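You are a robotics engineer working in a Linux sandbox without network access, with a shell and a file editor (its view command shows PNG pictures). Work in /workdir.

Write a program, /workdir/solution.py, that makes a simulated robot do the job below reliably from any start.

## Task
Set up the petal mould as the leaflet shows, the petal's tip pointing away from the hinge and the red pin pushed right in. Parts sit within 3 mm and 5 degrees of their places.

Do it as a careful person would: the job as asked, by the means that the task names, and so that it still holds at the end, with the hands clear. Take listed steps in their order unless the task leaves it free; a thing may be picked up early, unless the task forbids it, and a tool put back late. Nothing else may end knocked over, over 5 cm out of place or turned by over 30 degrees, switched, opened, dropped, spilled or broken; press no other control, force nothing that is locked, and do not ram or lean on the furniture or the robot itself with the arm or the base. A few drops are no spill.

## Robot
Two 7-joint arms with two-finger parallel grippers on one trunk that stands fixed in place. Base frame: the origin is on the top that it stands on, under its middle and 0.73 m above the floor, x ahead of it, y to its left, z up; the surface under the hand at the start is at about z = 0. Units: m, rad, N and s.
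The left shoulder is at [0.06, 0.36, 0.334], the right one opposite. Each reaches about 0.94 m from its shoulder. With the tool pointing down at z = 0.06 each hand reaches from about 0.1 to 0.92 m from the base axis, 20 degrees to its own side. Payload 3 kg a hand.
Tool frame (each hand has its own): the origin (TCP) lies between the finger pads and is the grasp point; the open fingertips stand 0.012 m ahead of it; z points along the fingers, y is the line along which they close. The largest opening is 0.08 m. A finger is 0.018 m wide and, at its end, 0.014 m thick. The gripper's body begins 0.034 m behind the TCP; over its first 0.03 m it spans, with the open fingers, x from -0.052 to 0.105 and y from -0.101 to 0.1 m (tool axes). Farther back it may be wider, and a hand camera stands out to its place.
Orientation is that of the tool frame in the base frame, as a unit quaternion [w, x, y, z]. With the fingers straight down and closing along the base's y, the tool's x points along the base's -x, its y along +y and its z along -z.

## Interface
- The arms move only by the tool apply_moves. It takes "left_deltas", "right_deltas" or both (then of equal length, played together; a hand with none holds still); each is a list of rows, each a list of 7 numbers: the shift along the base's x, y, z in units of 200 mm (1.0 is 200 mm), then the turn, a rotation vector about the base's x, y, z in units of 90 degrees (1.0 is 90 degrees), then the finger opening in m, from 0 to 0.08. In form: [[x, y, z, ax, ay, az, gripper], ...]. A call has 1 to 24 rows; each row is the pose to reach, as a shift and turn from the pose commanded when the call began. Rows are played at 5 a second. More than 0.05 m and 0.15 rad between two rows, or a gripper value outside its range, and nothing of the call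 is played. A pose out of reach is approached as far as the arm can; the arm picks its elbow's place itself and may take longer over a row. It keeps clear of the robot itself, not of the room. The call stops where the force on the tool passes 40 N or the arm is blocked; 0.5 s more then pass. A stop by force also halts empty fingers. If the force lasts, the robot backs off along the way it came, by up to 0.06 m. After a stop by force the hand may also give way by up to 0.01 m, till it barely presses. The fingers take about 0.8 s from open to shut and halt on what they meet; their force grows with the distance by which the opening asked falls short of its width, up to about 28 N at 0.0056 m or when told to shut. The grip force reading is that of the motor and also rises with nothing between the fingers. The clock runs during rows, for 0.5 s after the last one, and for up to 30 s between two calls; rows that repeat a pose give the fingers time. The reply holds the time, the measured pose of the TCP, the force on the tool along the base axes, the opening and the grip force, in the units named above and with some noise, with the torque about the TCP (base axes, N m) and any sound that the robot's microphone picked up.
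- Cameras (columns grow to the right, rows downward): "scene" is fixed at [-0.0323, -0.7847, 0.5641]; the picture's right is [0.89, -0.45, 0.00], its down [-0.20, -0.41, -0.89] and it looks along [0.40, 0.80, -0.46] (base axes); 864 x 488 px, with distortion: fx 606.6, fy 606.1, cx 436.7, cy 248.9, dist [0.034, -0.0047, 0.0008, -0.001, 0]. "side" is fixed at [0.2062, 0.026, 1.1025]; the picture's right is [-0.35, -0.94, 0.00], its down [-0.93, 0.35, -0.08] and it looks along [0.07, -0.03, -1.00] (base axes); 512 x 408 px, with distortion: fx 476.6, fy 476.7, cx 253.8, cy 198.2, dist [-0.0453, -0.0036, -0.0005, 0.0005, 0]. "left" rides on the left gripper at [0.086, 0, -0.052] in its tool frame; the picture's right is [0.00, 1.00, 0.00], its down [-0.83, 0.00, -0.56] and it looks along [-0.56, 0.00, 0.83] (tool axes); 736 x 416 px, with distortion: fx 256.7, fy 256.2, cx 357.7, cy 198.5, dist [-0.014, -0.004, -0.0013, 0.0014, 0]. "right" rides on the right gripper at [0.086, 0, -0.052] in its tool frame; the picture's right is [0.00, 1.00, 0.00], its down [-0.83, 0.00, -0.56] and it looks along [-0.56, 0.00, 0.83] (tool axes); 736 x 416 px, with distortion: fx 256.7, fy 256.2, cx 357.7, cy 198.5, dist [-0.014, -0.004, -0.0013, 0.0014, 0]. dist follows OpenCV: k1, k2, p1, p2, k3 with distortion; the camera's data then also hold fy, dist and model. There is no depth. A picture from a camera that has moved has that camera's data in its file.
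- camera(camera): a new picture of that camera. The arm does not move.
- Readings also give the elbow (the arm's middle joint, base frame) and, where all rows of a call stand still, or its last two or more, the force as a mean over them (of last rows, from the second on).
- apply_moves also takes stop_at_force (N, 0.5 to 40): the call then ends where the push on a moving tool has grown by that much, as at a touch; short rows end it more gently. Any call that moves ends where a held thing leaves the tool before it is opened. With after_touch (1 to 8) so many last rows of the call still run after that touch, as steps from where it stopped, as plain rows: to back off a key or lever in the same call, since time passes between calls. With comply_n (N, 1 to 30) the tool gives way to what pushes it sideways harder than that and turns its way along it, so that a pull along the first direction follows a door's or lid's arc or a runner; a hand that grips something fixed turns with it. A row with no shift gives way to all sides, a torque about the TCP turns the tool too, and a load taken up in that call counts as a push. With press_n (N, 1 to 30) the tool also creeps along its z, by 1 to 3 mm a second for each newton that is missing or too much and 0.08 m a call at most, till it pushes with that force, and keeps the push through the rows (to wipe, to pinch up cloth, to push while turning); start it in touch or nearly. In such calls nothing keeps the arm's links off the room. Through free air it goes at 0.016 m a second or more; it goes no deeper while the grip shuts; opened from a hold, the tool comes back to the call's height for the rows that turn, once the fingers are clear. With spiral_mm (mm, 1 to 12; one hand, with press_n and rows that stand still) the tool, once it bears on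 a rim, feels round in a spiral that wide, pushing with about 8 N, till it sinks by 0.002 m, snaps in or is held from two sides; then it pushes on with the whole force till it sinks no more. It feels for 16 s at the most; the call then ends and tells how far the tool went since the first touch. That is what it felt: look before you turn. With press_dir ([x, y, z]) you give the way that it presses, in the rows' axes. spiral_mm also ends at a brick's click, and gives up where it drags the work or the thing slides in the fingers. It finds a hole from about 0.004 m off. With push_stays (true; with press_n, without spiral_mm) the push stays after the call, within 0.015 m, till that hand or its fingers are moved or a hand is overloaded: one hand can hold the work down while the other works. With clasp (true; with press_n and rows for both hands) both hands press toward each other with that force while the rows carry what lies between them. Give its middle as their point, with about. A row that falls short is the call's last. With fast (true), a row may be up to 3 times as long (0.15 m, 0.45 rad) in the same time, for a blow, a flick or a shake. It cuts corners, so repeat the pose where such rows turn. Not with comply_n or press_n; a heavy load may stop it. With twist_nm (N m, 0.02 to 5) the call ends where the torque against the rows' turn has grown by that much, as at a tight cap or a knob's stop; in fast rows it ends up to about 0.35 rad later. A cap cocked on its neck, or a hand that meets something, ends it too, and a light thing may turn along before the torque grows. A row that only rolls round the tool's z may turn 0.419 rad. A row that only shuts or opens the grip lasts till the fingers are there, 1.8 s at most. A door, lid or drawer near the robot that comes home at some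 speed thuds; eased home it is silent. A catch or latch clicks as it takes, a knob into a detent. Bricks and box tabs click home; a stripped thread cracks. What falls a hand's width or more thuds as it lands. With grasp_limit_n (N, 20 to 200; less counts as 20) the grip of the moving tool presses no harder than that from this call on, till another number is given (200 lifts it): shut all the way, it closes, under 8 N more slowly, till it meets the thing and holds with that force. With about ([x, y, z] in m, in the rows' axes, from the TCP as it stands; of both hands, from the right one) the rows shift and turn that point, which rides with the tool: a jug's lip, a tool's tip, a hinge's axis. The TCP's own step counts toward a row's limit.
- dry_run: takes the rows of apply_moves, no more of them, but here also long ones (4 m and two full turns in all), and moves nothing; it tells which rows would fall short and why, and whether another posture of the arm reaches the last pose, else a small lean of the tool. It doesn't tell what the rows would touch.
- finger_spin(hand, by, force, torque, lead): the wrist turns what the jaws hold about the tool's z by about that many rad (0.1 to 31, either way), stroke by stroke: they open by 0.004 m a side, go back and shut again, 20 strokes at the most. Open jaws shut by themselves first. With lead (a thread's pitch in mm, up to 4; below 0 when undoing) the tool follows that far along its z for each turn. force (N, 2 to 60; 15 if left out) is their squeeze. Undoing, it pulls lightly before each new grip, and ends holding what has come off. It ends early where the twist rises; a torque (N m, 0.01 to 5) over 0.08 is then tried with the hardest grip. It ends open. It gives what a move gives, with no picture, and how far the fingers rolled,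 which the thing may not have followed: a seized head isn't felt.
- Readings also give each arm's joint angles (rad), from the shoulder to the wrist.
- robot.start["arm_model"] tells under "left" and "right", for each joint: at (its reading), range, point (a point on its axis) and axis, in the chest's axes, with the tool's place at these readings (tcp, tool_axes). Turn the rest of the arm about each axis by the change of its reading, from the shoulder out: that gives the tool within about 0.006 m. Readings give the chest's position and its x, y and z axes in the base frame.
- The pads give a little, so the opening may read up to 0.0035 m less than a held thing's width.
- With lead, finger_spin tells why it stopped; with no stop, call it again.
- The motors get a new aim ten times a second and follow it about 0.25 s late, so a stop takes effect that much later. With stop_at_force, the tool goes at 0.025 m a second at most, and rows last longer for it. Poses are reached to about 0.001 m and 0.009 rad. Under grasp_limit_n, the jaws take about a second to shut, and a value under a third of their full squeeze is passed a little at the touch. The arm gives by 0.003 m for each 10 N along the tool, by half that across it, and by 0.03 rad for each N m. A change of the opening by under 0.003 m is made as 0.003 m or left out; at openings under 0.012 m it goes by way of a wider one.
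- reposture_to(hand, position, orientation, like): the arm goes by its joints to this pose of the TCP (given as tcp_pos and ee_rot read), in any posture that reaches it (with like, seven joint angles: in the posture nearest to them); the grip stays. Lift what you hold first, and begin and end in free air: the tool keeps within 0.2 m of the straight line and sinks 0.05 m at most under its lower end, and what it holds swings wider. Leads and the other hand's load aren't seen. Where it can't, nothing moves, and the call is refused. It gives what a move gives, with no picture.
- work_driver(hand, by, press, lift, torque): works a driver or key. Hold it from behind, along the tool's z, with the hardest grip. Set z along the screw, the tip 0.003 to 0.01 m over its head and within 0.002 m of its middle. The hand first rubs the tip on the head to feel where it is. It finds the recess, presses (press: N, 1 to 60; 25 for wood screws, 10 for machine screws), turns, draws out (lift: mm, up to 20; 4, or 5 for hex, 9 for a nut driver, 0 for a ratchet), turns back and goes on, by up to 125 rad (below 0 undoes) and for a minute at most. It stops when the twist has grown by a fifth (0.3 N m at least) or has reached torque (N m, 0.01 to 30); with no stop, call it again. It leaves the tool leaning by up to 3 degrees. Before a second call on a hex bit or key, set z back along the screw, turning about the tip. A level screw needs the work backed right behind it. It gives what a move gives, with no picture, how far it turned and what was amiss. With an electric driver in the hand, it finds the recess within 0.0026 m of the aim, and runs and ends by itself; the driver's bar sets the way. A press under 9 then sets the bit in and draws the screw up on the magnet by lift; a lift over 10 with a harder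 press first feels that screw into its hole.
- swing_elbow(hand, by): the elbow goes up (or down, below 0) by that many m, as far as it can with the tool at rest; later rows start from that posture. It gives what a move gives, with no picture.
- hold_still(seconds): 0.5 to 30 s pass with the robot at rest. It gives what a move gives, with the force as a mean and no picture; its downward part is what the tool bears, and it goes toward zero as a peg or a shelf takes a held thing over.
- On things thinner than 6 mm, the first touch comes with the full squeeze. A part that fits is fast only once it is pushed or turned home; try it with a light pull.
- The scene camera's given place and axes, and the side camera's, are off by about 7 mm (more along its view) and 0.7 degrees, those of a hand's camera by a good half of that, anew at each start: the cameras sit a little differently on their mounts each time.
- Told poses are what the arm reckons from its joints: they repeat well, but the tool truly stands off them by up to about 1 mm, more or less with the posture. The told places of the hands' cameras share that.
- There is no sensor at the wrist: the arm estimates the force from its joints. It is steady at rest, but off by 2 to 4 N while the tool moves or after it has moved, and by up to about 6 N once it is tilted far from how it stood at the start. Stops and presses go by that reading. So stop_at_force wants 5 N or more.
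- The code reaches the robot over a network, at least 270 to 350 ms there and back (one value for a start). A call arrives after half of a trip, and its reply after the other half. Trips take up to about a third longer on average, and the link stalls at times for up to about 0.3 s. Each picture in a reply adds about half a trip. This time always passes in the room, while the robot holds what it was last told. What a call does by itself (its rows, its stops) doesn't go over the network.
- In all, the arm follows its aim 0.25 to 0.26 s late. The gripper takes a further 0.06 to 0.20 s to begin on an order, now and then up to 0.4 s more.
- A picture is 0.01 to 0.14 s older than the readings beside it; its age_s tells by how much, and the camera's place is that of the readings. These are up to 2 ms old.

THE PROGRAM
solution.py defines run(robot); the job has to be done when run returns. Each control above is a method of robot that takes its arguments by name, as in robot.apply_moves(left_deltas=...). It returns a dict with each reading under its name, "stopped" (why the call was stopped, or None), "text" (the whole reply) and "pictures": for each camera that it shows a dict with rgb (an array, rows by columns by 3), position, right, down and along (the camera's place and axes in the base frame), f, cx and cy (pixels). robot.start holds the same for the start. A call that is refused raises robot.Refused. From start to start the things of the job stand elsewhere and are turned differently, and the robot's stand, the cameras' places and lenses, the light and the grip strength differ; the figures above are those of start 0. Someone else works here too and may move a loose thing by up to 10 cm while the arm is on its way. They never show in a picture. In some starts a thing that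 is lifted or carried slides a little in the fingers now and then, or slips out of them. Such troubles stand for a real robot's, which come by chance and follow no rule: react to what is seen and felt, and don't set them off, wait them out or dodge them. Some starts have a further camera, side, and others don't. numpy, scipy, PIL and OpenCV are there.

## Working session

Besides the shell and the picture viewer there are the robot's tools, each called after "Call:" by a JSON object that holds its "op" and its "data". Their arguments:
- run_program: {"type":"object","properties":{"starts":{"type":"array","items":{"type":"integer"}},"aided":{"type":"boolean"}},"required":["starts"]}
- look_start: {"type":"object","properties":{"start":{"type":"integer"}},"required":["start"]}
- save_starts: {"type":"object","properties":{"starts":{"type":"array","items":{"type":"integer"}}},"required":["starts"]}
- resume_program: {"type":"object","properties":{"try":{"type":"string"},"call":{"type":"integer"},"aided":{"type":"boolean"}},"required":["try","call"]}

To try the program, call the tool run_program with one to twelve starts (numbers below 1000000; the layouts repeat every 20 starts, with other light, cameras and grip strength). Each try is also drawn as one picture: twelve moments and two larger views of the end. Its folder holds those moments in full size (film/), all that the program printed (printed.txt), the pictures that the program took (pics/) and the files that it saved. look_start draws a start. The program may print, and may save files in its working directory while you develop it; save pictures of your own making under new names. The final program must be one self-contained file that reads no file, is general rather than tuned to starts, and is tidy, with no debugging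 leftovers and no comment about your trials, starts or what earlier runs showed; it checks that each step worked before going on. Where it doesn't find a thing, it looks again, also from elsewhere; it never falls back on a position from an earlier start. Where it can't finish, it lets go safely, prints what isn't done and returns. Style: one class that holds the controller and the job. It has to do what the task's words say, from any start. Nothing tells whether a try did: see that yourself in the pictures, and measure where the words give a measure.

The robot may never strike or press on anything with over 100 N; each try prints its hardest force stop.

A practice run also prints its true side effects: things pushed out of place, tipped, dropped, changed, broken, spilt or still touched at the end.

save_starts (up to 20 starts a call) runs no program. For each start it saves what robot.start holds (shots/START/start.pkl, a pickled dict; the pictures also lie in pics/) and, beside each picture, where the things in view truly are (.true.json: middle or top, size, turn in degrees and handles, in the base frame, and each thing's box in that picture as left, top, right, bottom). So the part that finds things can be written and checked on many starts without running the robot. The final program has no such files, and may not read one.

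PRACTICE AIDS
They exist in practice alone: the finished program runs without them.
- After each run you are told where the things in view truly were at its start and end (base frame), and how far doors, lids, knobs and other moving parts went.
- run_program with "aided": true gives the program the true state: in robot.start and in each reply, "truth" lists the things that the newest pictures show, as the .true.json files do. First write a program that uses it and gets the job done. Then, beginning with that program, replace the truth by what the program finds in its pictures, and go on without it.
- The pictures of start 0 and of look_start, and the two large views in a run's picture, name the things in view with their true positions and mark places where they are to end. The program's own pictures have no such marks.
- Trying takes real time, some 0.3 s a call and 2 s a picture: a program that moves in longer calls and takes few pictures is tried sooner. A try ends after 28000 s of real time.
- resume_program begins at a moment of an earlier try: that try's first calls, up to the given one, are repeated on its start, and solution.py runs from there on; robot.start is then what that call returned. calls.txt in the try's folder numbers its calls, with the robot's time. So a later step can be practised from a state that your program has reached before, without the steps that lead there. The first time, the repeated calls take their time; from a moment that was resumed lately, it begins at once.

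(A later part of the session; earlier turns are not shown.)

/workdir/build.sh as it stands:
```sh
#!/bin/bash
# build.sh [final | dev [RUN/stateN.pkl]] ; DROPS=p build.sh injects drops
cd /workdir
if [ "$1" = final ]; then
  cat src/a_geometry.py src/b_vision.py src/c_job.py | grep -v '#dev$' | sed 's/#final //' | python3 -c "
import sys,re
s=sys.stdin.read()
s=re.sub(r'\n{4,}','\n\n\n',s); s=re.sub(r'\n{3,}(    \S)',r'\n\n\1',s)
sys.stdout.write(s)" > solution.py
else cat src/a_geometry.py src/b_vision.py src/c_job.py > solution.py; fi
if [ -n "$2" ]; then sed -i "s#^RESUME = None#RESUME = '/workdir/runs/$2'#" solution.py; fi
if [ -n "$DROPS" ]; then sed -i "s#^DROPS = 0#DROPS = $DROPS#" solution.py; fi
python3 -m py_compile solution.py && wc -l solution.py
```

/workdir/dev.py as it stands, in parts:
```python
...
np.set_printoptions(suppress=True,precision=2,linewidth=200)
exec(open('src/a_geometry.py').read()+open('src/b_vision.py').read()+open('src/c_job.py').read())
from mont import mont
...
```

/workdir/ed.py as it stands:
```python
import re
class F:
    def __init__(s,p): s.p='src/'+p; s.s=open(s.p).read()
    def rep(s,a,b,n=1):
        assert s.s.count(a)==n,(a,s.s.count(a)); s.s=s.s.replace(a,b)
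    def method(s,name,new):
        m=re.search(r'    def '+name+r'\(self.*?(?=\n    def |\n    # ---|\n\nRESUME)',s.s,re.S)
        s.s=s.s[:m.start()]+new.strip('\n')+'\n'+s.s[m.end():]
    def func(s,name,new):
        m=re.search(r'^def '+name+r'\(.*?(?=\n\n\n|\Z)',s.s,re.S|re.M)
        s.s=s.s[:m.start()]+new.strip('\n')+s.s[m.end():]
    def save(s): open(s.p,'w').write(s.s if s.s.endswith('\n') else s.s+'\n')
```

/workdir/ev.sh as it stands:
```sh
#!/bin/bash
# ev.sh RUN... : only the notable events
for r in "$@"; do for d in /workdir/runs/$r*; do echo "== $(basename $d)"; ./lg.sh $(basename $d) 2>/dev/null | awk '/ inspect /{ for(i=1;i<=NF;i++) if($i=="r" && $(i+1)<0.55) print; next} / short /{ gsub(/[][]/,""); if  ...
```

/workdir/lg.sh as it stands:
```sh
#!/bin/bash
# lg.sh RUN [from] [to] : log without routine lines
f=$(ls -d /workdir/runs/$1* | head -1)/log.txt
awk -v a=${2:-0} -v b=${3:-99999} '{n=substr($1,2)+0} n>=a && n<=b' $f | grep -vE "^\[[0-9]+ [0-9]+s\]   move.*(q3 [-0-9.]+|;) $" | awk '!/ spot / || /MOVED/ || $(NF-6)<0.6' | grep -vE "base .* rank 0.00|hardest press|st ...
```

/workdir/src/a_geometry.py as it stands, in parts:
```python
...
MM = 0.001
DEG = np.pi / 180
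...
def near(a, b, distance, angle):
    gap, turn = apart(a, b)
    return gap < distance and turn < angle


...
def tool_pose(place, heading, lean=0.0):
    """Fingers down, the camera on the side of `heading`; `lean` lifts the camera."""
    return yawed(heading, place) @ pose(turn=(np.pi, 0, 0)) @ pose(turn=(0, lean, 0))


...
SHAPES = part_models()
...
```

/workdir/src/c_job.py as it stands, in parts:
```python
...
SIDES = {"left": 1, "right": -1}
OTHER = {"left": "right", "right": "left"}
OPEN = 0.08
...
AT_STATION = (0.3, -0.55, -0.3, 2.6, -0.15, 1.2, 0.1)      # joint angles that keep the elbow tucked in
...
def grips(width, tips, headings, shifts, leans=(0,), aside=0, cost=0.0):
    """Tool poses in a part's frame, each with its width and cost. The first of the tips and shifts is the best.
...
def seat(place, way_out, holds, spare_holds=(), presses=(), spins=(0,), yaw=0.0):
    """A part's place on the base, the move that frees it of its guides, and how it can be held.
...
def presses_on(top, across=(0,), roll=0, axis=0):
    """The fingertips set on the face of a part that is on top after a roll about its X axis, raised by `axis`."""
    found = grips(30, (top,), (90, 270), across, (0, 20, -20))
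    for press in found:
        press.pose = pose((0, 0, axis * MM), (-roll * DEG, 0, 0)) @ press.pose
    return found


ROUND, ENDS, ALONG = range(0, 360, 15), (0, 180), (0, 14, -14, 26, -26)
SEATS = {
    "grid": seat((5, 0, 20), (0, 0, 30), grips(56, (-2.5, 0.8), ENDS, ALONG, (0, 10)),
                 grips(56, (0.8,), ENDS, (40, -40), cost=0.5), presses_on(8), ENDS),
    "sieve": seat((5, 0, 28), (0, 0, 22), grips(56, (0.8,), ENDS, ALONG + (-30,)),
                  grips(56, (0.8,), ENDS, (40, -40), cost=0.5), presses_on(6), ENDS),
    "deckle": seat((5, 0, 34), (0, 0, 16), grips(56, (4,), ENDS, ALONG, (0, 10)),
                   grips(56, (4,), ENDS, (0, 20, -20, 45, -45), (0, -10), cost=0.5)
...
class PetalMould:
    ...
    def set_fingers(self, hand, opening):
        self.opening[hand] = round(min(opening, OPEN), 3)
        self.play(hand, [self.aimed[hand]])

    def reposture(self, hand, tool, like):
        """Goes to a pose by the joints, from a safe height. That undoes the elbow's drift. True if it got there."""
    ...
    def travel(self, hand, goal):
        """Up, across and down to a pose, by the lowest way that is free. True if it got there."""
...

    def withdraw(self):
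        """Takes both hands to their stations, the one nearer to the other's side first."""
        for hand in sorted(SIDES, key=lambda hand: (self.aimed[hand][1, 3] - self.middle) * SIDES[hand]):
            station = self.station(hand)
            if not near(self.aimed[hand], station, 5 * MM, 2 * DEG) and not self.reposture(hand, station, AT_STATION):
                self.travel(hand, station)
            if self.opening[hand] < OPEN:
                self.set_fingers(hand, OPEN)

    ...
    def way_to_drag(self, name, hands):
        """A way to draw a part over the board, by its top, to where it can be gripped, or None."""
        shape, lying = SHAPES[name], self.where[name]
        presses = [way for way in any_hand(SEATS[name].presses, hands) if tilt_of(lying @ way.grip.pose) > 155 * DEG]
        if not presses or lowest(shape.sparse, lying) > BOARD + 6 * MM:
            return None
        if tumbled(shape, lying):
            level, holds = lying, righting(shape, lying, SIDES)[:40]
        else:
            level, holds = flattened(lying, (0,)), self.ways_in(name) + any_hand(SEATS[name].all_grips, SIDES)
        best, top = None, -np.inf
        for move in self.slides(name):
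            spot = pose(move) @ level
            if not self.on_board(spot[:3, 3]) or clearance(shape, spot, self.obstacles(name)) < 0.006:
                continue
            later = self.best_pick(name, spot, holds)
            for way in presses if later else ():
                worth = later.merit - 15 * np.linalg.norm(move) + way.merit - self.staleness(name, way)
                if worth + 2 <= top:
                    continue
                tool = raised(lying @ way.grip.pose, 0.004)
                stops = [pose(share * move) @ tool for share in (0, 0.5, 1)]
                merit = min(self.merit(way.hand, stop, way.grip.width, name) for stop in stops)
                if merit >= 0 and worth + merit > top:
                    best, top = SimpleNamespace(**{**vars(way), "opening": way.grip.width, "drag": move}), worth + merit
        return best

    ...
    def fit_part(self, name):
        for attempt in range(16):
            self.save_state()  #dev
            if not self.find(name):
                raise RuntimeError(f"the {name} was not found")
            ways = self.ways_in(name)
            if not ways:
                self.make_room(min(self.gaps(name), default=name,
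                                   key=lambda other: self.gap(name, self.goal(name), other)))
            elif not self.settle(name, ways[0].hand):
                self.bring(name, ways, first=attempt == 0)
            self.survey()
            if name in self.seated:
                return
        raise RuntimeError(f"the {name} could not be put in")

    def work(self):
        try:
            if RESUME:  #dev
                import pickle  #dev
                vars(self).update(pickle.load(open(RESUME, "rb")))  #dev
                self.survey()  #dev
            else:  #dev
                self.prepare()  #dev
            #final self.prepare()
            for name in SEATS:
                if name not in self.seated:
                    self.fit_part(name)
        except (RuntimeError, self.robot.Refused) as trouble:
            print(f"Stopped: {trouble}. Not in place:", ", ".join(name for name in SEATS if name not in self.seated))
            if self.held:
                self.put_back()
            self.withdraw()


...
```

```bash
cd /workdir && python3 - <<'EOF'
from ed import F
c=F('c_job.py')
c.rep('''ROUND, ENDS, ALONG = range(0, 360, 15), (0, 180), (0, 14, -14, 26, -26)
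''','''ROUND, ENDS, ALONG = range(0, 360, 15), (0, 180), (0, 14, -14, 26, -26)
SHALLOW = grips(56, (2,), ENDS, ALONG, cost=0.4)            # on the board, these keep the hand over the guides
OFF_CENTRE = grips(56, (0.8, 2), ENDS, (40, -40), cost=0.5)
''')
c.rep('''    "grid": seat((5, 0, 20), (0, 0, 30), grips(56, (-2.5, 0.8), ENDS, ALONG, (0, 10)),
                 grips(56, (0.8,), ENDS, (40, -40), cost=0.5), presses_on(8), ENDS),
    "sieve": seat((5, 0, 28), (0, 0, 22), grips(56, (0.8,), ENDS, ALONG + (-30,)),
                  grips(56, (0.8,), ENDS, (40, -40), cost=0.5), presses_on(6), ENDS),
''','''    "grid": seat((5, 0, 20), (0, 0, 30), grips(56, (-2.5, 0.8), ENDS, ALONG, (0, 10)) + SHALLOW,
                 OFF_CENTRE, presses_on(8), ENDS),
    "sieve": seat((5, 0, 28), (0, 0, 22), grips(56, (0.8,), ENDS, ALONG + (-30,)) + SHALLOW,
                  OFF_CENTRE, presses_on(6), ENDS),
''')
c.method('withdraw','''
    def park(self, hand):
        station = self.station(hand)
        if not near(self.aimed[hand], station, 5 * MM, 2 * DEG) and not self.reposture(hand, station, AT_STATION):
            self.travel(hand, station)
        if self.opening[hand] < OPEN:
            self.set_fingers(hand, OPEN)

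    def withdraw(self):
        """Takes both hands to their stations, the one nearer to the other's side first."""
        for hand in sorted(SIDES, key=lambda hand: (self.aimed[hand][1, 3] - self.middle) * SIDES[hand]):
            self.park(hand)
''')
c.rep('''        shape, lying = SHAPES[name], self.where[name]
        tool = tool_pose((*lying[:2, 3]''','''        self.park(OTHER[hand])
        shape, lying = SHAPES[name], self.where[name]
        tool = tool_pose((*lying[:2, 3]''')
c.rep('for attempt in range(16):','for attempt in range(24):')
c.save()
EOF
python3 t_dig.py runs/041_start175/state89.pkl runs/041_start175/state144.pkl runs/041_start168/state94.pkl runs/041_start166/state70.pkl; grep -n "travel(" src/c_job.py
```

```text
runs/041_start175/state89.pkl sieve [340.  31.  20.  90.  21.]
   study sieve
   weight left tcp [402.   9.  25.] head 145 tilt 0 w 44 o 60 m 2.5 TO [462.  10.   9.  30.   0.] 7s
   study sieve
   sieve left tcp [348.  31.  39.] head -180 tilt 1 w 30 o 30 m -0.4 DRAG [ 43. -25.   0.] 4s
   sieve right tcp [384.   6.  23.] head -90 tilt 0 w 56 o 64 m 2.2 IN 0s
runs/041_start175/state144.pkl sieve [341.  31.  19.  90.  21.]
   study sieve
   sieve left tcp [347.  31.  36.] head -180 tilt 21 w 30 o 30 m -0.0 DRAG [50. -0.  0.] 9s
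   sieve right tcp [391.  45.  23.] head -90 tilt 0 w 56 o 72 m 2.6 IN 0s
runs/041_start168/state94.pkl sieve [355.  -7.  16.  90.  15.]
   study sieve
   weight left tcp [417.  -6.  25.] head -158 tilt 0 w 44 o 60 m 3.1 TO [477.   7.   9. -30.   0.] 36s
   study sieve
   sieve left tcp [360.  -7.  33.] head 180 tilt 15 w 30 o 30 m -0.0 DRAG [30. -0.  0.] 10s
   sieve right tcp [385.  -7.  23.] head -90 tilt 0 w 56 o 72 m 2.7 IN 0s
runs/041_start166/state70.pkl sieve [357. -13.  15.  90.  15.]
   study sieve
   sieve left tcp [362. -13.  33.] head -0 tilt 15 w 30 o 30 m -0.0 DRAG [30. -0.  0.] 12s
   sieve right tcp [387. -27.  23.] head -90 tilt 0 w 56 o 72 m 2.6 IN 0s
341:    def travel(self, hand, goal):
391:            self.travel(hand, station)
468:            if self.travel(hand, tool_pose((x, self.middle + y * side, z), heading * side * DEG, 15 * DEG)):
480:                self.travel(hand, goal)
740:        views = [self.look(hand) for stop in (beside, tool) if self.travel(hand, self.over(hand, stop))]
780:        if not self.travel(hand, raised(tool, 0.03)):
798:        if not self.travel(hand, tool @ backing(grip)):
834:        if self.holds() and room >= 0 and self.travel(hand, raised(frame, 0.025) @ inverse(held.pose)):
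896:            if not self.travel(hand, self.aim(spin, beside)):
907:        if not self.travel(hand, self.aim(spin, self.way_out(name) + gap)):
952:        if not self.travel(hand, self.where["base"] @ raised(pinch, 0.06)) or not self.see_base(self.look(hand)):
970:        if not self.travel(hand, tool_pose(place, heading, 10 * DEG)):
```

```bash
cd /workdir && python3 - <<'EOF'
from ed import F
c=F('c_job.py')
c.rep('''        self.park(OTHER[hand])
''','''        if not near(self.aimed[OTHER[hand]], self.station(OTHER[hand]), 0.15, 30 * DEG):
            self.park(OTHER[hand])
''')
c.rep('''        except (RuntimeError, self.robot.Refused) as trouble:
''','''        except RuntimeError as trouble:  #dev
        #final except Exception as trouble:
''')
c.save()
EOF
./build.sh
```

```text
1843 solution.py
```

Call:
{"op": "run_program", "data": {"starts": [175,180,182,184,185,187,188,191,193,194,198,199]}}

```text
start 175: the program ran to its end; ended at 527 s after 248 calls; force stops 0; side effects: none; picture: runs/042_start175/film.png
truly, at the start (base frame, m): drain grid middle [0.365, 0.32, 0.023], turned -90.0 degrees; wire sieve plate middle [0.365, -0.26, 0.022], turned -90.0 degrees; petal deckle middle [0.474, 0.379, 0.019], turned -120.0 degrees; petal plunger middle [0.397, 0.116, 0.033], turned 132.0 degrees; press lever middle [0.465, -0.247, 0.03], turned -90.0 degrees; hinge pin middle [0.452, -0.07, 0.027], turned -90.0 degrees; iron weight middle [0.403, 0.007, 0.022], turned 81.0 degrees; petal mould leaflet middle [0.634, 0.0, 0.133], turned -91.0 degrees; mould base middle [0.275, 0.035, 0.063], turned -90.0 degrees; blue craft board middle [0.35, 0.03, 0.014], turned -90.0 degrees
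truly, at the end (base frame, m): drain grid middle [0.275, 0.03, 0.033], turned -90.0 degrees; wire sieve plate middle [0.275, 0.03, 0.04], turned -90.0 degrees; petal deckle middle [0.275, 0.031, 0.053], turned -90.0 degrees; petal plunger middle [0.275, 0.031, 0.067], turned -89.0 degrees; press lever middle [0.275, 0.043, 0.112], turned -90.0 degrees; hinge pin middle [0.27, 0.135, 0.102], turned -90.0 degrees; iron weight middle [0.275, -0.051, 0.123], turned 23.0 degrees; mould base middle [0.275, 0.035, 0.063], turned -90.0 degrees; blue craft board middle [0.35, 0.03, 0.014], turned -90.0 degrees; petal mould leaflet middle [0.634, 0.0, 0.133], turned -91.0 degrees

start 180: the program ran to its end; ended at 679 s after 288 calls; force stops 1, the hardest at 40 N; side effects: none; picture: runs/042_start180/film.png
truly, at the start (base frame, m): drain grid middle [0.365, 0.32, 0.023], turned -90.0 degrees; wire sieve plate middle [0.365, -0.26, 0.022], turned -90.0 degrees; petal deckle middle [0.527, 0.335, 0.018], turned 148.0 degrees; petal plunger middle [0.424, 0.034, 0.033], turned 84.0 degrees; press lever middle [0.433, -0.343, 0.03], turned -84.0 degrees; hinge pin middle [0.452, -0.07, 0.027], turned -90.0 degrees; iron weight middle [0.387, -0.123, 0.022], turned 161.0 degrees; petal mould leaflet middle [0.625, 0.03, 0.133], turned -90.0 degrees
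truly, at the end (base frame, m): drain grid middle [0.275, 0.03, 0.033], turned -90.0 degrees; wire sieve plate middle [0.275, 0.03, 0.04], turned -90.0 degrees; petal deckle middle [0.276, 0.031, 0.053], turned -90.0 degrees; petal plunger middle [0.276, 0.03, 0.067], turned -91.0 degrees; press lever middle [0.275, 0.043, 0.112], turned -90.0 degrees; hinge pin middle [0.27, 0.135, 0.102], turned -90.0 degrees; iron weight middle [0.275, -0.05, 0.123], turned 67.0 degrees; mould base middle [0.275, 0.035, 0.063], turned -90.0 degrees; blue craft board middle [0.35, 0.03, 0.014], turned -90.0 degrees; petal mould leaflet middle [0.625, 0.03, 0.133], turned -90.0 degrees

start 182: the program ran to its end; ended at 604 s after 287 calls; force stops 0; side effects: none; picture: runs/042_start182/film.png
truly, at the start (base frame, m): drain grid middle [0.365, 0.32, 0.023], turned -90.0 degrees; wire sieve plate middle [0.365, -0.26, 0.022], turned -90.0 degrees; petal deckle middle [0.525, 0.361, 0.018], turned -39.0 degrees; petal plunger middle [0.313, 0.206, 0.033], turned -173.0 degrees; press lever middle [0.492, -0.315, 0.03], turned -135.0 degrees; hinge pin middle [0.452, -0.07, 0.027], turned -90.0 degrees; iron weight middle [0.39, 0.01, 0.022], turned 81.0 degrees; petal mould leaflet middle [0.628, 0.001, 0.133], turned -91.0 degrees
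truly, at the end (base frame, m): drain grid middle [0.275, 0.03, 0.033], turned -90.0 degrees; wire sieve plate middle [0.275, 0.029, 0.04], turned -90.0 degrees; petal deckle middle [0.274, 0.031, 0.053], turned -90.0 degrees; petal plunger middle [0.274, 0.031, 0.067], turned -89.0 degrees; press lever middle [0.275, 0.043, 0.112], turned -91.0 degrees; hinge pin middle [0.27, 0.135, 0.102], turned -90.0 degrees; iron weight middle [0.275, -0.051, 0.123], turned 19.0 degrees; mould base middle [0.275, 0.035, 0.063], turned -90.0 degrees; blue craft board middle [0.35, 0.03, 0.014], turned -90.0 degrees; petal mould leaflet middle [0.628, 0.001, 0.133], turned -91.0 degrees

start 184: the program ran to its end; ended at 505 s after 239 calls; force stops 0; side effects: none; picture: runs/042_start184/film.png
truly, at the start (base frame, m): drain grid middle [0.365, 0.32, 0.023], turned -90.0 degrees; wire sieve plate middle [0.365, -0.26, 0.022], turned -90.0 degrees; petal deckle middle [0.469, 0.322, 0.019], turned 100.0 degrees; petal plunger middle [0.424, 0.127, 0.033], turned -64.0 degrees; press lever middle [0.447, -0.333, 0.03], turned 106.0 degrees; hinge pin middle [0.452, -0.07, 0.027], turned -90.0 degrees; iron weight middle [0.389, -0.128, 0.022], turned -14.0 degrees; petal mould leaflet middle [0.625, 0.03, 0.133], turned -90.0 degrees; blue craft board middle [0.35, 0.03, 0.014], turned -90.0 degrees; mould base middle [0.275, 0.035, 0.063], turned -90.0 degrees
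truly, at the end (base frame, m): drain grid middle [0.275, 0.03, 0.033], turned -90.0 degrees; wire sieve plate middle [0.275, 0.03, 0.04], turned -90.0 degrees; petal deckle middle [0.276, 0.031, 0.053], turned -90.0 degrees; petal plunger middle [0.276, 0.031, 0.067], turned -91.0 degrees; press lever middle [0.275, 0.042, 0.112], turned -90.0 degrees; hinge pin middle [0.27, 0.134, 0.102], turned -90.0 degrees; iron weight middle [0.275, -0.051, 0.123], turned -105.0 degrees; mould base middle [0.275, 0.035, 0.063], turned -90.0 degrees; blue craft board middle [0.35, 0.03, 0.014], turned -90.0 degrees; petal mould leaflet middle [0.625, 0.03, 0.133], turned -90.0 degrees

start 185: the program ran to its end; ended at 583 s after 270 calls; force stops 0; side effects: none; picture: runs/042_start185/film.png
truly, at the start (base frame, m): drain grid middle [0.365, 0.32, 0.023], turned -90.0 degrees; wire sieve plate middle [0.365, -0.26, 0.022], turned -90.0 degrees; petal deckle middle [0.478, 0.338, 0.019], turned 46.0 degrees; petal plunger middle [0.413, 0.148, 0.033], turned -117.0 degrees; press lever middle [0.48, -0.205, 0.03], turned 76.0 degrees; hinge pin middle [0.452, -0.07, 0.027], turned -90.0 degrees; iron weight middle [0.416, -0.01, 0.022], turned -99.0 degrees; petal mould leaflet middle [0.625, 0.03, 0.133], turned -90.0 degrees; mould base middle [0.275, 0.035, 0.063], turned -90.0 degrees; blue craft board middle [0.35, 0.03, 0.014], turned -90.0 degrees
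truly, at the end (base frame, m): drain grid middle [0.275, 0.03, 0.033], turned 90.0 degrees; wire sieve plate middle [0.275, 0.03, 0.04], turned -90.0 degrees; petal deckle middle [0.275, 0.031, 0.053], turned -90.0 degrees; petal plunger middle [0.275, 0.031, 0.067], turned -90.0 degrees; press lever middle [0.274, 0.043, 0.112], turned -90.0 degrees; hinge pin middle [0.269, 0.135, 0.102], turned -90.0 degrees; iron weight middle [0.275, -0.05, 0.123], turned -153.0 degrees; mould base middle [0.275, 0.035, 0.063], turned -90.0 degrees; blue craft board middle [0.35, 0.03, 0.014], turned -90.0 degrees; petal mould leaflet middle [0.625, 0.03, 0.133], turned -90.0 degrees

start 187: the program ran to its end; ended at 489 s after 240 calls; force stops 0; side effects: none; picture: runs/042_start187/film.png
truly, at the start (base frame, m): drain grid middle [0.365, 0.32, 0.023], turned -90.0 degrees; wire sieve plate middle [0.365, -0.26, 0.022], turned -90.0 degrees; petal deckle middle [0.498, 0.392, 0.019], turned -46.0 degrees; petal plunger middle [0.439, 0.076, 0.033], turned 55.0 degrees; press lever middle [0.479, -0.334, 0.03], turned 93.0 degrees; hinge pin middle [0.452, -0.07, 0.027], turned -90.0 degrees; iron weight middle [0.431, 0.24, 0.022], turned -94.0 degrees; petal mould leaflet middle [0.625, 0.03, 0.133], turned -90.0 degrees
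truly, at the end (base frame, m): drain grid middle [0.275, 0.031, 0.033], turned -90.0 degrees; wire sieve plate middle [0.275, 0.031, 0.04], turned -90.0 degrees; petal deckle middle [0.276, 0.03, 0.053], turned -90.0 degrees; petal plunger middle [0.276, 0.03, 0.067], turned -91.0 degrees; press lever middle [0.275, 0.043, 0.112], turned -90.0 degrees; hinge pin middle [0.27, 0.135, 0.102], turned -90.0 degrees; iron weight middle [0.275, -0.051, 0.123], turned -174.0 degrees; mould base middle [0.275, 0.035, 0.063], turned -90.0 degrees; blue craft board middle [0.35, 0.03, 0.014], turned -90.0 degrees; petal mould leaflet middle [0.625, 0.03, 0.133], turned -90.0 degrees

start 188: the program ran to its end; ended at 2116 s after 783 calls; force stops 0; side effects: none; picture: runs/042_start188/film.png
truly, at the start (base frame, m): drain grid middle [0.365, 0.32, 0.023], turned -90.0 degrees; wire sieve plate middle [0.365, -0.26, 0.022], turned -90.0 degrees; petal deckle middle [0.438, 0.328, 0.019], turned 88.0 degrees; petal plunger middle [0.437, 0.09, 0.033], turned -153.0 degrees; press lever middle [0.456, -0.319, 0.03], turned 80.0 degrees; hinge pin middle [0.452, -0.07, 0.027], turned -90.0 degrees; iron weight middle [0.418, -0.007, 0.022], turned -102.0 degrees; petal mould leaflet middle [0.632, 0.118, 0.133], turned -91.0 degrees; blue craft board middle [0.35, 0.03, 0.014], turned -90.0 degrees; mould base middle [0.275, 0.035, 0.063], turned -90.0 degrees
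truly, at the end (base frame, m): drain grid middle [0.275, 0.031, 0.033], turned -90.0 degrees; wire sieve plate middle [0.275, 0.031, 0.04], turned -90.0 degrees; petal deckle middle [0.275, 0.031, 0.053], turned -90.0 degrees; petal plunger middle [0.275, 0.031, 0.067], turned -91.0 degrees; press lever middle [0.272, 0.043, 0.112], turned -92.0 degrees; hinge pin middle [0.27, 0.135, 0.1], turned -90.0 degrees; iron weight middle [0.303, -0.225, 0.029], turned 49.0 degrees; petal mould leaflet middle [0.632, 0.118, 0.133], turned -91.0 degrees; mould base middle [0.275, 0.035, 0.063], turned -90.0 degrees; blue craft board middle [0.35, 0.03, 0.014], turned -90.0 degrees
Stopped: the weight could not be put in. Not in place: weight

start 191: the program ran to its end; ended at 1816 s after 392 calls; force stops 0; side effects: none; picture: runs/042_start191/film.png
truly, at the start (base frame, m): drain grid middle [0.365, 0.32, 0.023], turned -90.0 degrees; wire sieve plate middle [0.365, -0.26, 0.022], turned -90.0 degrees; petal deckle middle [0.49, 0.38, 0.019], turned 39.0 degrees; petal plunger middle [0.45, 0.052, 0.033], turned 33.0 degrees; press lever middle [0.463, -0.307, 0.03], turned 91.0 degrees; hinge pin middle [0.452, -0.07, 0.027], turned -90.0 degrees; iron weight middle [0.41, -0.137, 0.022], turned 121.0 degrees; petal mould leaflet middle [0.63, 0.005, 0.133], turned -90.0 degrees; blue craft board middle [0.35, 0.03, 0.014], turned -90.0 degrees; mould base middle [0.275, 0.035, 0.063], turned -90.0 degrees
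truly, at the end (base frame, m): drain grid middle [0.276, 0.03, 0.033], turned -90.0 degrees; wire sieve plate middle [0.288, 0.03, 0.065], turned -91.0 degrees; petal deckle middle [0.49, 0.38, 0.019], turned 39.0 degrees; petal plunger middle [0.456, 0.05, 0.033], turned 59.0 degrees; press lever middle [0.463, -0.307, 0.03], turned 91.0 degrees; hinge pin middle [0.452, -0.07, 0.027], turned -90.0 degrees; iron weight middle [0.436, -0.153, 0.022], turned 121.0 degrees; mould base middle [0.275, 0.035, 0.063], turned -90.0 degrees; blue craft board middle [0.35, 0.03, 0.014], turned -90.0 degrees; petal mould leaflet middle [0.63, 0.005, 0.133], turned -90.0 degrees
Stopped: the sieve could not be put in. Not in place: sieve, deckle, plunger, lever, pin, weight

start 193: the program ran to its end; ended at 508 s after 244 calls; force stops 0; side effects: none; picture: runs/042_start193/film.png
truly, at the start (base frame, m): drain grid middle [0.365, 0.32, 0.023], turned -90.0 degrees; wire sieve plate middle [0.365, -0.26, 0.022], turned -90.0 degrees; petal deckle middle [0.494, 0.335, 0.019], turned -96.0 degrees; petal plunger middle [0.408, 0.082, 0.033], turned -51.0 degrees; press lever middle [0.437, -0.345, 0.03], turned 78.0 degrees; hinge pin middle [0.452, -0.07, 0.027], turned -90.0 degrees; iron weight middle [0.394, -0.023, 0.022], turned -180.0 degrees; petal mould leaflet middle [0.631, 0.028, 0.133], turned -90.0 degrees; mould base middle [0.275, 0.035, 0.063], turned -90.0 degrees; blue craft board middle [0.35, 0.03, 0.014], turned -90.0 degrees
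truly, at the end (base frame, m): drain grid middle [0.275, 0.03, 0.033], turned -90.0 degrees; wire sieve plate middle [0.275, 0.03, 0.04], turned -90.0 degrees; petal deckle middle [0.276, 0.031, 0.053], turned -90.0 degrees; petal plunger middle [0.276, 0.03, 0.067], turned -91.0 degrees; press lever middle [0.275, 0.043, 0.112], turned -90.0 degrees; hinge pin middle [0.27, 0.135, 0.102], turned -90.0 degrees; iron weight middle [0.275, -0.05, 0.123], turned 120.0 degrees; mould base middle [0.275, 0.035, 0.063], turned -90.0 degrees; blue craft board middle [0.35, 0.03, 0.014], turned -90.0 degrees; petal mould leaflet middle [0.631, 0.028, 0.133], turned -90.0 degrees

start 194: the program ran to its end; ended at 443 s after 216 calls; force stops 0; side effects: none; picture: runs/042_start194/film.png
truly, at the start (base frame, m): drain grid middle [0.365, 0.32, 0.023], turned -90.0 degrees; wire sieve plate middle [0.365, -0.26, 0.022], turned -90.0 degrees; petal deckle middle [0.486, 0.326, 0.019], turned 51.0 degrees; petal plunger middle [0.45, 0.129, 0.033], turned -90.0 degrees; press lever middle [0.465, -0.247, 0.03], turned -90.0 degrees; hinge pin middle [0.452, -0.07, 0.027], turned -90.0 degrees; iron weight middle [0.487, -0.011, 0.022], turned -70.0 degrees; petal mould leaflet middle [0.625, 0.03, 0.133], turned -90.0 degrees; blue craft board middle [0.35, 0.03, 0.014], turned -90.0 degrees; mould base middle [0.275, 0.035, 0.063], turned -90.0 degrees
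truly, at the end (base frame, m): drain grid middle [0.275, 0.03, 0.033], turned 90.0 degrees; wire sieve plate middle [0.275, 0.03, 0.04], turned -90.0 degrees; petal deckle middle [0.276, 0.03, 0.053], turned -90.0 degrees; petal plunger middle [0.276, 0.029, 0.067], turned -91.0 degrees; press lever middle [0.275, 0.043, 0.112], turned -90.0 degrees; hinge pin middle [0.27, 0.135, 0.102], turned -90.0 degrees; iron weight middle [0.275, -0.051, 0.123], turned 24.0 degrees; mould base middle [0.275, 0.035, 0.063], turned -90.0 degrees; blue craft board middle [0.35, 0.03, 0.014], turned -90.0 degrees; petal mould leaflet middle [0.625, 0.03, 0.133], turned -90.0 degrees

start 198: the program ran to its end; ended at 555 s after 259 calls; force stops 0; side effects: none; picture: runs/042_start198/film.png
truly, at the start (base frame, m): drain grid middle [0.365, 0.32, 0.023], turned -90.0 degrees; wire sieve plate middle [0.365, -0.26, 0.022], turned -90.0 degrees; petal deckle middle [0.465, 0.3, 0.019], turned -90.0 degrees; petal plunger middle [0.404, 0.11, 0.033], turned 116.0 degrees; press lever middle [0.497, -0.293, 0.03], turned -140.0 degrees; hinge pin middle [0.452, -0.07, 0.027], turned -90.0 degrees; iron weight middle [0.326, -0.145, 0.022], turned 87.0 degrees; petal mould leaflet middle [0.625, 0.03, 0.133], turned -90.0 degrees; blue craft board middle [0.35, 0.03, 0.014], turned -90.0 degrees; mould base middle [0.275, 0.035, 0.063], turned -90.0 degrees
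truly, at the end (base frame, m): drain grid middle [0.275, 0.03, 0.033], turned -90.0 degrees; wire sieve plate middle [0.275, 0.031, 0.04], turned -90.0 degrees; petal deckle middle [0.275, 0.031, 0.053], turned -90.0 degrees; petal plunger middle [0.274, 0.031, 0.067], turned -90.0 degrees; press lever middle [0.275, 0.043, 0.112], turned -90.0 degrees; hinge pin middle [0.27, 0.135, 0.102], turned -90.0 degrees; iron weight middle [0.275, -0.05, 0.123], turned 68.0 degrees; mould base middle [0.275, 0.035, 0.063], turned -90.0 degrees; blue craft board middle [0.35, 0.03, 0.014], turned -90.0 degrees; petal mould leaflet middle [0.625, 0.03, 0.133], turned -90.0 degrees

start 199: the program ran to its end; ended at 957 s after 356 calls; force stops 0; side effects: none; picture: runs/042_start199/film.png
truly, at the start (base frame, m): drain grid middle [0.365, 0.37, 0.023], turned -90.0 degrees; wire sieve plate middle [0.365, -0.21, 0.022], turned -90.0 degrees; petal deckle middle [0.51, 0.423, 0.019], turned -74.0 degrees; petal plunger middle [0.447, 0.115, 0.033], turned 53.0 degrees; press lever middle [0.426, -0.271, 0.03], turned 85.0 degrees; hinge pin middle [0.452, -0.02, 0.027], turned -90.0 degrees; iron weight middle [0.379, 0.009, 0.022], turned -164.0 degrees; petal mould leaflet middle [0.625, 0.08, 0.133], turned -90.0 degrees; blue craft board middle [0.35, 0.08, 0.014], turned -90.0 degrees; mould base middle [0.275, 0.085, 0.063], turned -90.0 degrees
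truly, at the end (base frame, m): drain grid middle [0.274, 0.08, 0.033], turned 90.0 degrees; wire sieve plate middle [0.275, 0.08, 0.04], turned -90.0 degrees; petal deckle middle [0.275, 0.08, 0.053], turned -90.0 degrees; petal plunger middle [0.276, 0.08, 0.067], turned -91.0 degrees; press lever middle [0.275, 0.093, 0.112], turned -90.0 degrees; hinge pin middle [0.27, 0.185, 0.102], turned 90.0 degrees; iron weight middle [0.274, 0.0, 0.123], turned 153.0 degrees; mould base middle [0.275, 0.085, 0.063], turned -90.0 degrees; blue craft board middle [0.35, 0.08, 0.014], turned -90.0 degrees; petal mould leaflet middle [0.625, 0.08, 0.133], turned -90.0 degrees
```

```bash
cd /workdir; ./ev.sh 042_start180 042_start199; ./ev.sh 042_start191 | head -50
```

```text
== 042_start180
61 aside sieve [300,-212,9,0,0,60]
72 NOTE study sieve
80 NOTE drag sieve [-0. 30.  0.]
98 move right 5 [314,-161,21,-89,156,-0] w 0.0717 force on the tool passed its limit at 40 N (the re
120 NOTE study deckle
126 spot deckle [591,345,6,3,5,149] r 0.36 M
132 spot deckle [593,346,4,3,12,150] r 0.48 M
138 aside deckle [480,347,9,0,0,90]
== 042_start199
174 move right 6 [426,-20,142,-179,-0,0] w 0.0 held thing left the tool
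181 spot pin [399,-10,7,10,0,-178] r 0.67 M
181 NOTE study pin
188 spot pin [395,-14,16,10,0,-177] r 0.65 M
224 move right 4 [420,-16,44,-4,172,0] w 0.0 held thing left the tool
231 spot pin [403,-9,7,-10,0,176] r 0.68 M
231 NOTE study pin
237 spot pin [401,-14,14,-18,0,176] r 0.62 M
252 aside pin [400,77,17,0,0,-150]
== 042_start191
64 move right 6 [276,30,79,-126,127,-0] w 0.0097 held thing left the tool
71 spot sieve [288,57,19,-11,-19,88] r 0.61 M
71 NOTE study sieve
75 spot sieve [287,29,38,-1,-1,89] r 0.58 M
75 way sieve right [-2,-0,13,0,-179,-3] 0.072 0.56 ROUGH
79 spot sieve [287,39,37,-1,-1,89] r 0.63 M
92 spot sieve [304,-26,12,23,22,87] r 0.44 M
92 NOTE study sieve
98 spot sieve [317,42,51,90,-88,-55] r 0.30 M
108 aside plunger [457,47,9,0,0,60]
119 NOTE study sieve
124 spot sieve [247,22,52,46,-47,-74] r 0.36 M
137 aside weight [417,-152,9,0,0,0]
148 spot sieve [303,-23,9,0,0,89] r 0.43 e 0.98 c 0.70 s 0.25 
148 NOTE study sieve
152 spot sieve [248,16,16,-0,-0,89] r 0.26 M
156 spot sieve [303,-23,9,0,0,89] r 0.43 e 0.98 c 0.70 s 0.25 
156 NOTE study sieve
163 spot sieve [304,5,34,68,66,73] r 0.35 M
167 spot sieve [304,-9,11,21,24,87] r 0.45 M
167 NOTE study sieve
172 spot sieve [245,32,51,47,-48,-78] r 0.33 M
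176 NOTE study sieve
180 spot sieve [298,11,36,-75,-74,64] r 0.34 M
184 NOTE study sieve
191 spot sieve [302,19,29,72,71,66] r 0.49 M
191 way sieve right [-2,31,2,-0,-122,131] 0.022 1.74 ROUGH
197 spot sieve [316,16,57,89,-88,-54] r 0.35 M
201 spot sieve [304,-25,13,23,21,88] r 0.49 M
201 NOTE study sieve
206 spot sieve [245,25,50,47,-49,-73] r 0.30 M
210 spot sieve [304,-17,14,23,22,87] r 0.37 M
210 spot sieve [304,-17,14,23,22,87] r 0.37 M
210 NOTE looking for sieve
212 spot sieve [302,20,35,12,14,88] r 0.40 e 0.63 c 0.81 s 0.92 
213 NOTE looking for sieve
215 spot sieve [293,53,36,-69,-68,67] r 0.38 e 0.61 c 1.00 s 0.61 
216 NOTE looking for sieve
218 spot sieve [305,31,59,11,15,88] r 0.43 e 0.62 c 0.85 s 1.00 
223 spot sieve [317,18,48,89,-89,-54] r 0.33 M
227 spot sieve [302,31,19,0,0,89] r 0.35 M
227 spot sieve [302,31,19,0,0,89] r 0.35 M
227 NOTE looking for sieve
229 spot sieve [302,17,34,12,12,89] r 0.42 e 0.65 c 0.81 s 0.93 
234 spot sieve [316,23,56,91,-88,-56] r 0.34 M
238 spot sieve [304,-24,15,23,20,88] r 0.49 M
238 NOTE study sieve
242 spot sieve [317,42,51,88,-88,-54] r 0.29 M
246 NOTE study sieve
```

```bash
cd /workdir && ./ev.sh 042_start188 | head -70
```

```text
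== 042_start188
22 NOTE study grid
37 aside deckle [462,347,9,0,0,90]
113 move left 4 [463,372,46,122,-121,10] w 0.0288 held thing left the tool
257 held slid [-0,-0,0,-0,0,0] r 0.00 e 0.49 c 0.00 s 0.62
259 NOTE put aside weight [422,-12,9,0,0,90]
261 held slid [0,-1,2,0,-10,0] r 0.08 e 0.31 c 0.30 s 0.61
270 spot weight [422,-12,9,0,0,87] r 0.92 M
293 short 21.1  1.   0.2
302 short 21.   0.7  0.3
311 short 20.7  0.5  0.3
349 short 21.1  1.3  0.4
351 move left 4 [276,-50,170,-156,89,0] w 0.0079 held thing left the tool
358 spot weight [304,9,25,66,66,71] r 0.56 M
358 NOTE study weight
365 spot weight [260,145,23,61,56,70] r 0.24 M
365 way weight left [0,13,22,85,-86,56] 0.059 0.38 ROUGH
374 spot weight [304,7,9,0,0,90] r 0.20 M
378 NOTE study weight
386 spot weight [302,6,9,0,0,90] r 0.14 M
386 way weight left [0,13,22,85,-86,56] 0.059 0.38 ROUGH
394 spot weight [273,135,12,-22,9,-1] r 0.25 M
398 NOTE study weight
405 spot weight [301,-3,30,63,62,73] r 0.13 M
405 way weight right [0,13,22,85,-86,56] 0.059 0.38 ROUGH
415 spot weight [276,143,20,20,-17,1] r 0.18 M
419 NOTE study weight
426 spot weight [260,145,20,61,56,70] r 0.24 M
426 way weight right [0,13,22,85,-86,56] 0.059 0.38 ROUGH
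436 spot weight [306,6,9,0,0,89] r 0.21 M
440 NOTE study weight
448 spot weight [264,149,35,53,92,89] r 0.22 M
448 way weight left [0,13,22,85,-86,56] 0.059 -0.12 ROUGH
456 spot weight [304,7,9,0,0,90] r 0.20 M
460 NOTE study weight
467 spot weight [305,9,9,0,0,89] r 0.11 M
467 way weight right [0,13,22,85,-86,56] 0.059 -0.12 ROUGH
477 spot weight [278,136,19,8,10,-2] r 0.20 M
481 NOTE study weight
488 spot weight [258,130,17,62,63,72] r 0.29 M
488 way weight left [0,13,22,85,-86,56] 0.059 -0.62 ROUGH
497 spot weight [266,141,32,51,105,89] r 0.34 M
501 NOTE study weight
509 spot weight [304,6,9,0,0,90] r 0.16 M
509 way weight right [0,13,22,85,-86,56] 0.059 -0.62 ROUGH
519 spot weight [263,146,30,48,90,94] r 0.21 M
523 NOTE study weight
530 spot weight [303,10,18,63,63,73] r 0.18 e 0.58 c 0.67 s 0.37 
530 way weight left [0,14,26,100,99,-43] 0.059 -0.63 ROUGH
538 spot weight [259,125,10,63,62,72] r 0.26 M
542 NOTE study weight
549 spot weight [260,145,21,61,55,70] r 0.23 M
549 way weight left [0,14,26,100,99,-43] 0.059 -0.63 ROUGH
557 spot weight [260,155,32,67,53,65] r 0.23 M
561 NOTE study weight
569 spot weight [305,6,9,0,0,89] r 0.16 M
569 way weight right [0,14,26,100,99,-43] 0.059 -0.7 ROUGH
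578 spot weight [281,130,16,-23,-7,0] r 0.24 M
582 NOTE study weight
589 spot weight [302,-1,28,63,63,73] r 0.16 M
589 way weight right [0,14,26,100,99,-43] 0.059 -0.7 ROUGH
598 spot weight [265,145,30,67,44,56] r 0.20 M
602 NOTE study weight
609 spot weight [260,145,19,59,55,71] r 0.26 M
609 way weight left [0,13,22,85,-86,56] 0.059 -1.12 ROUGH
618 spot weight [277,136,20,4,11,0] r 0.19 M
622 NOTE study weight
630 spot weight [272,129,33,63,82,77] r 0.18 M
630 way weight right [0,13,22,85,-86,56] 0.059 -1.12 ROUGH
640 spot weight [274,137,14,7,14,-1] r 0.19 M
```

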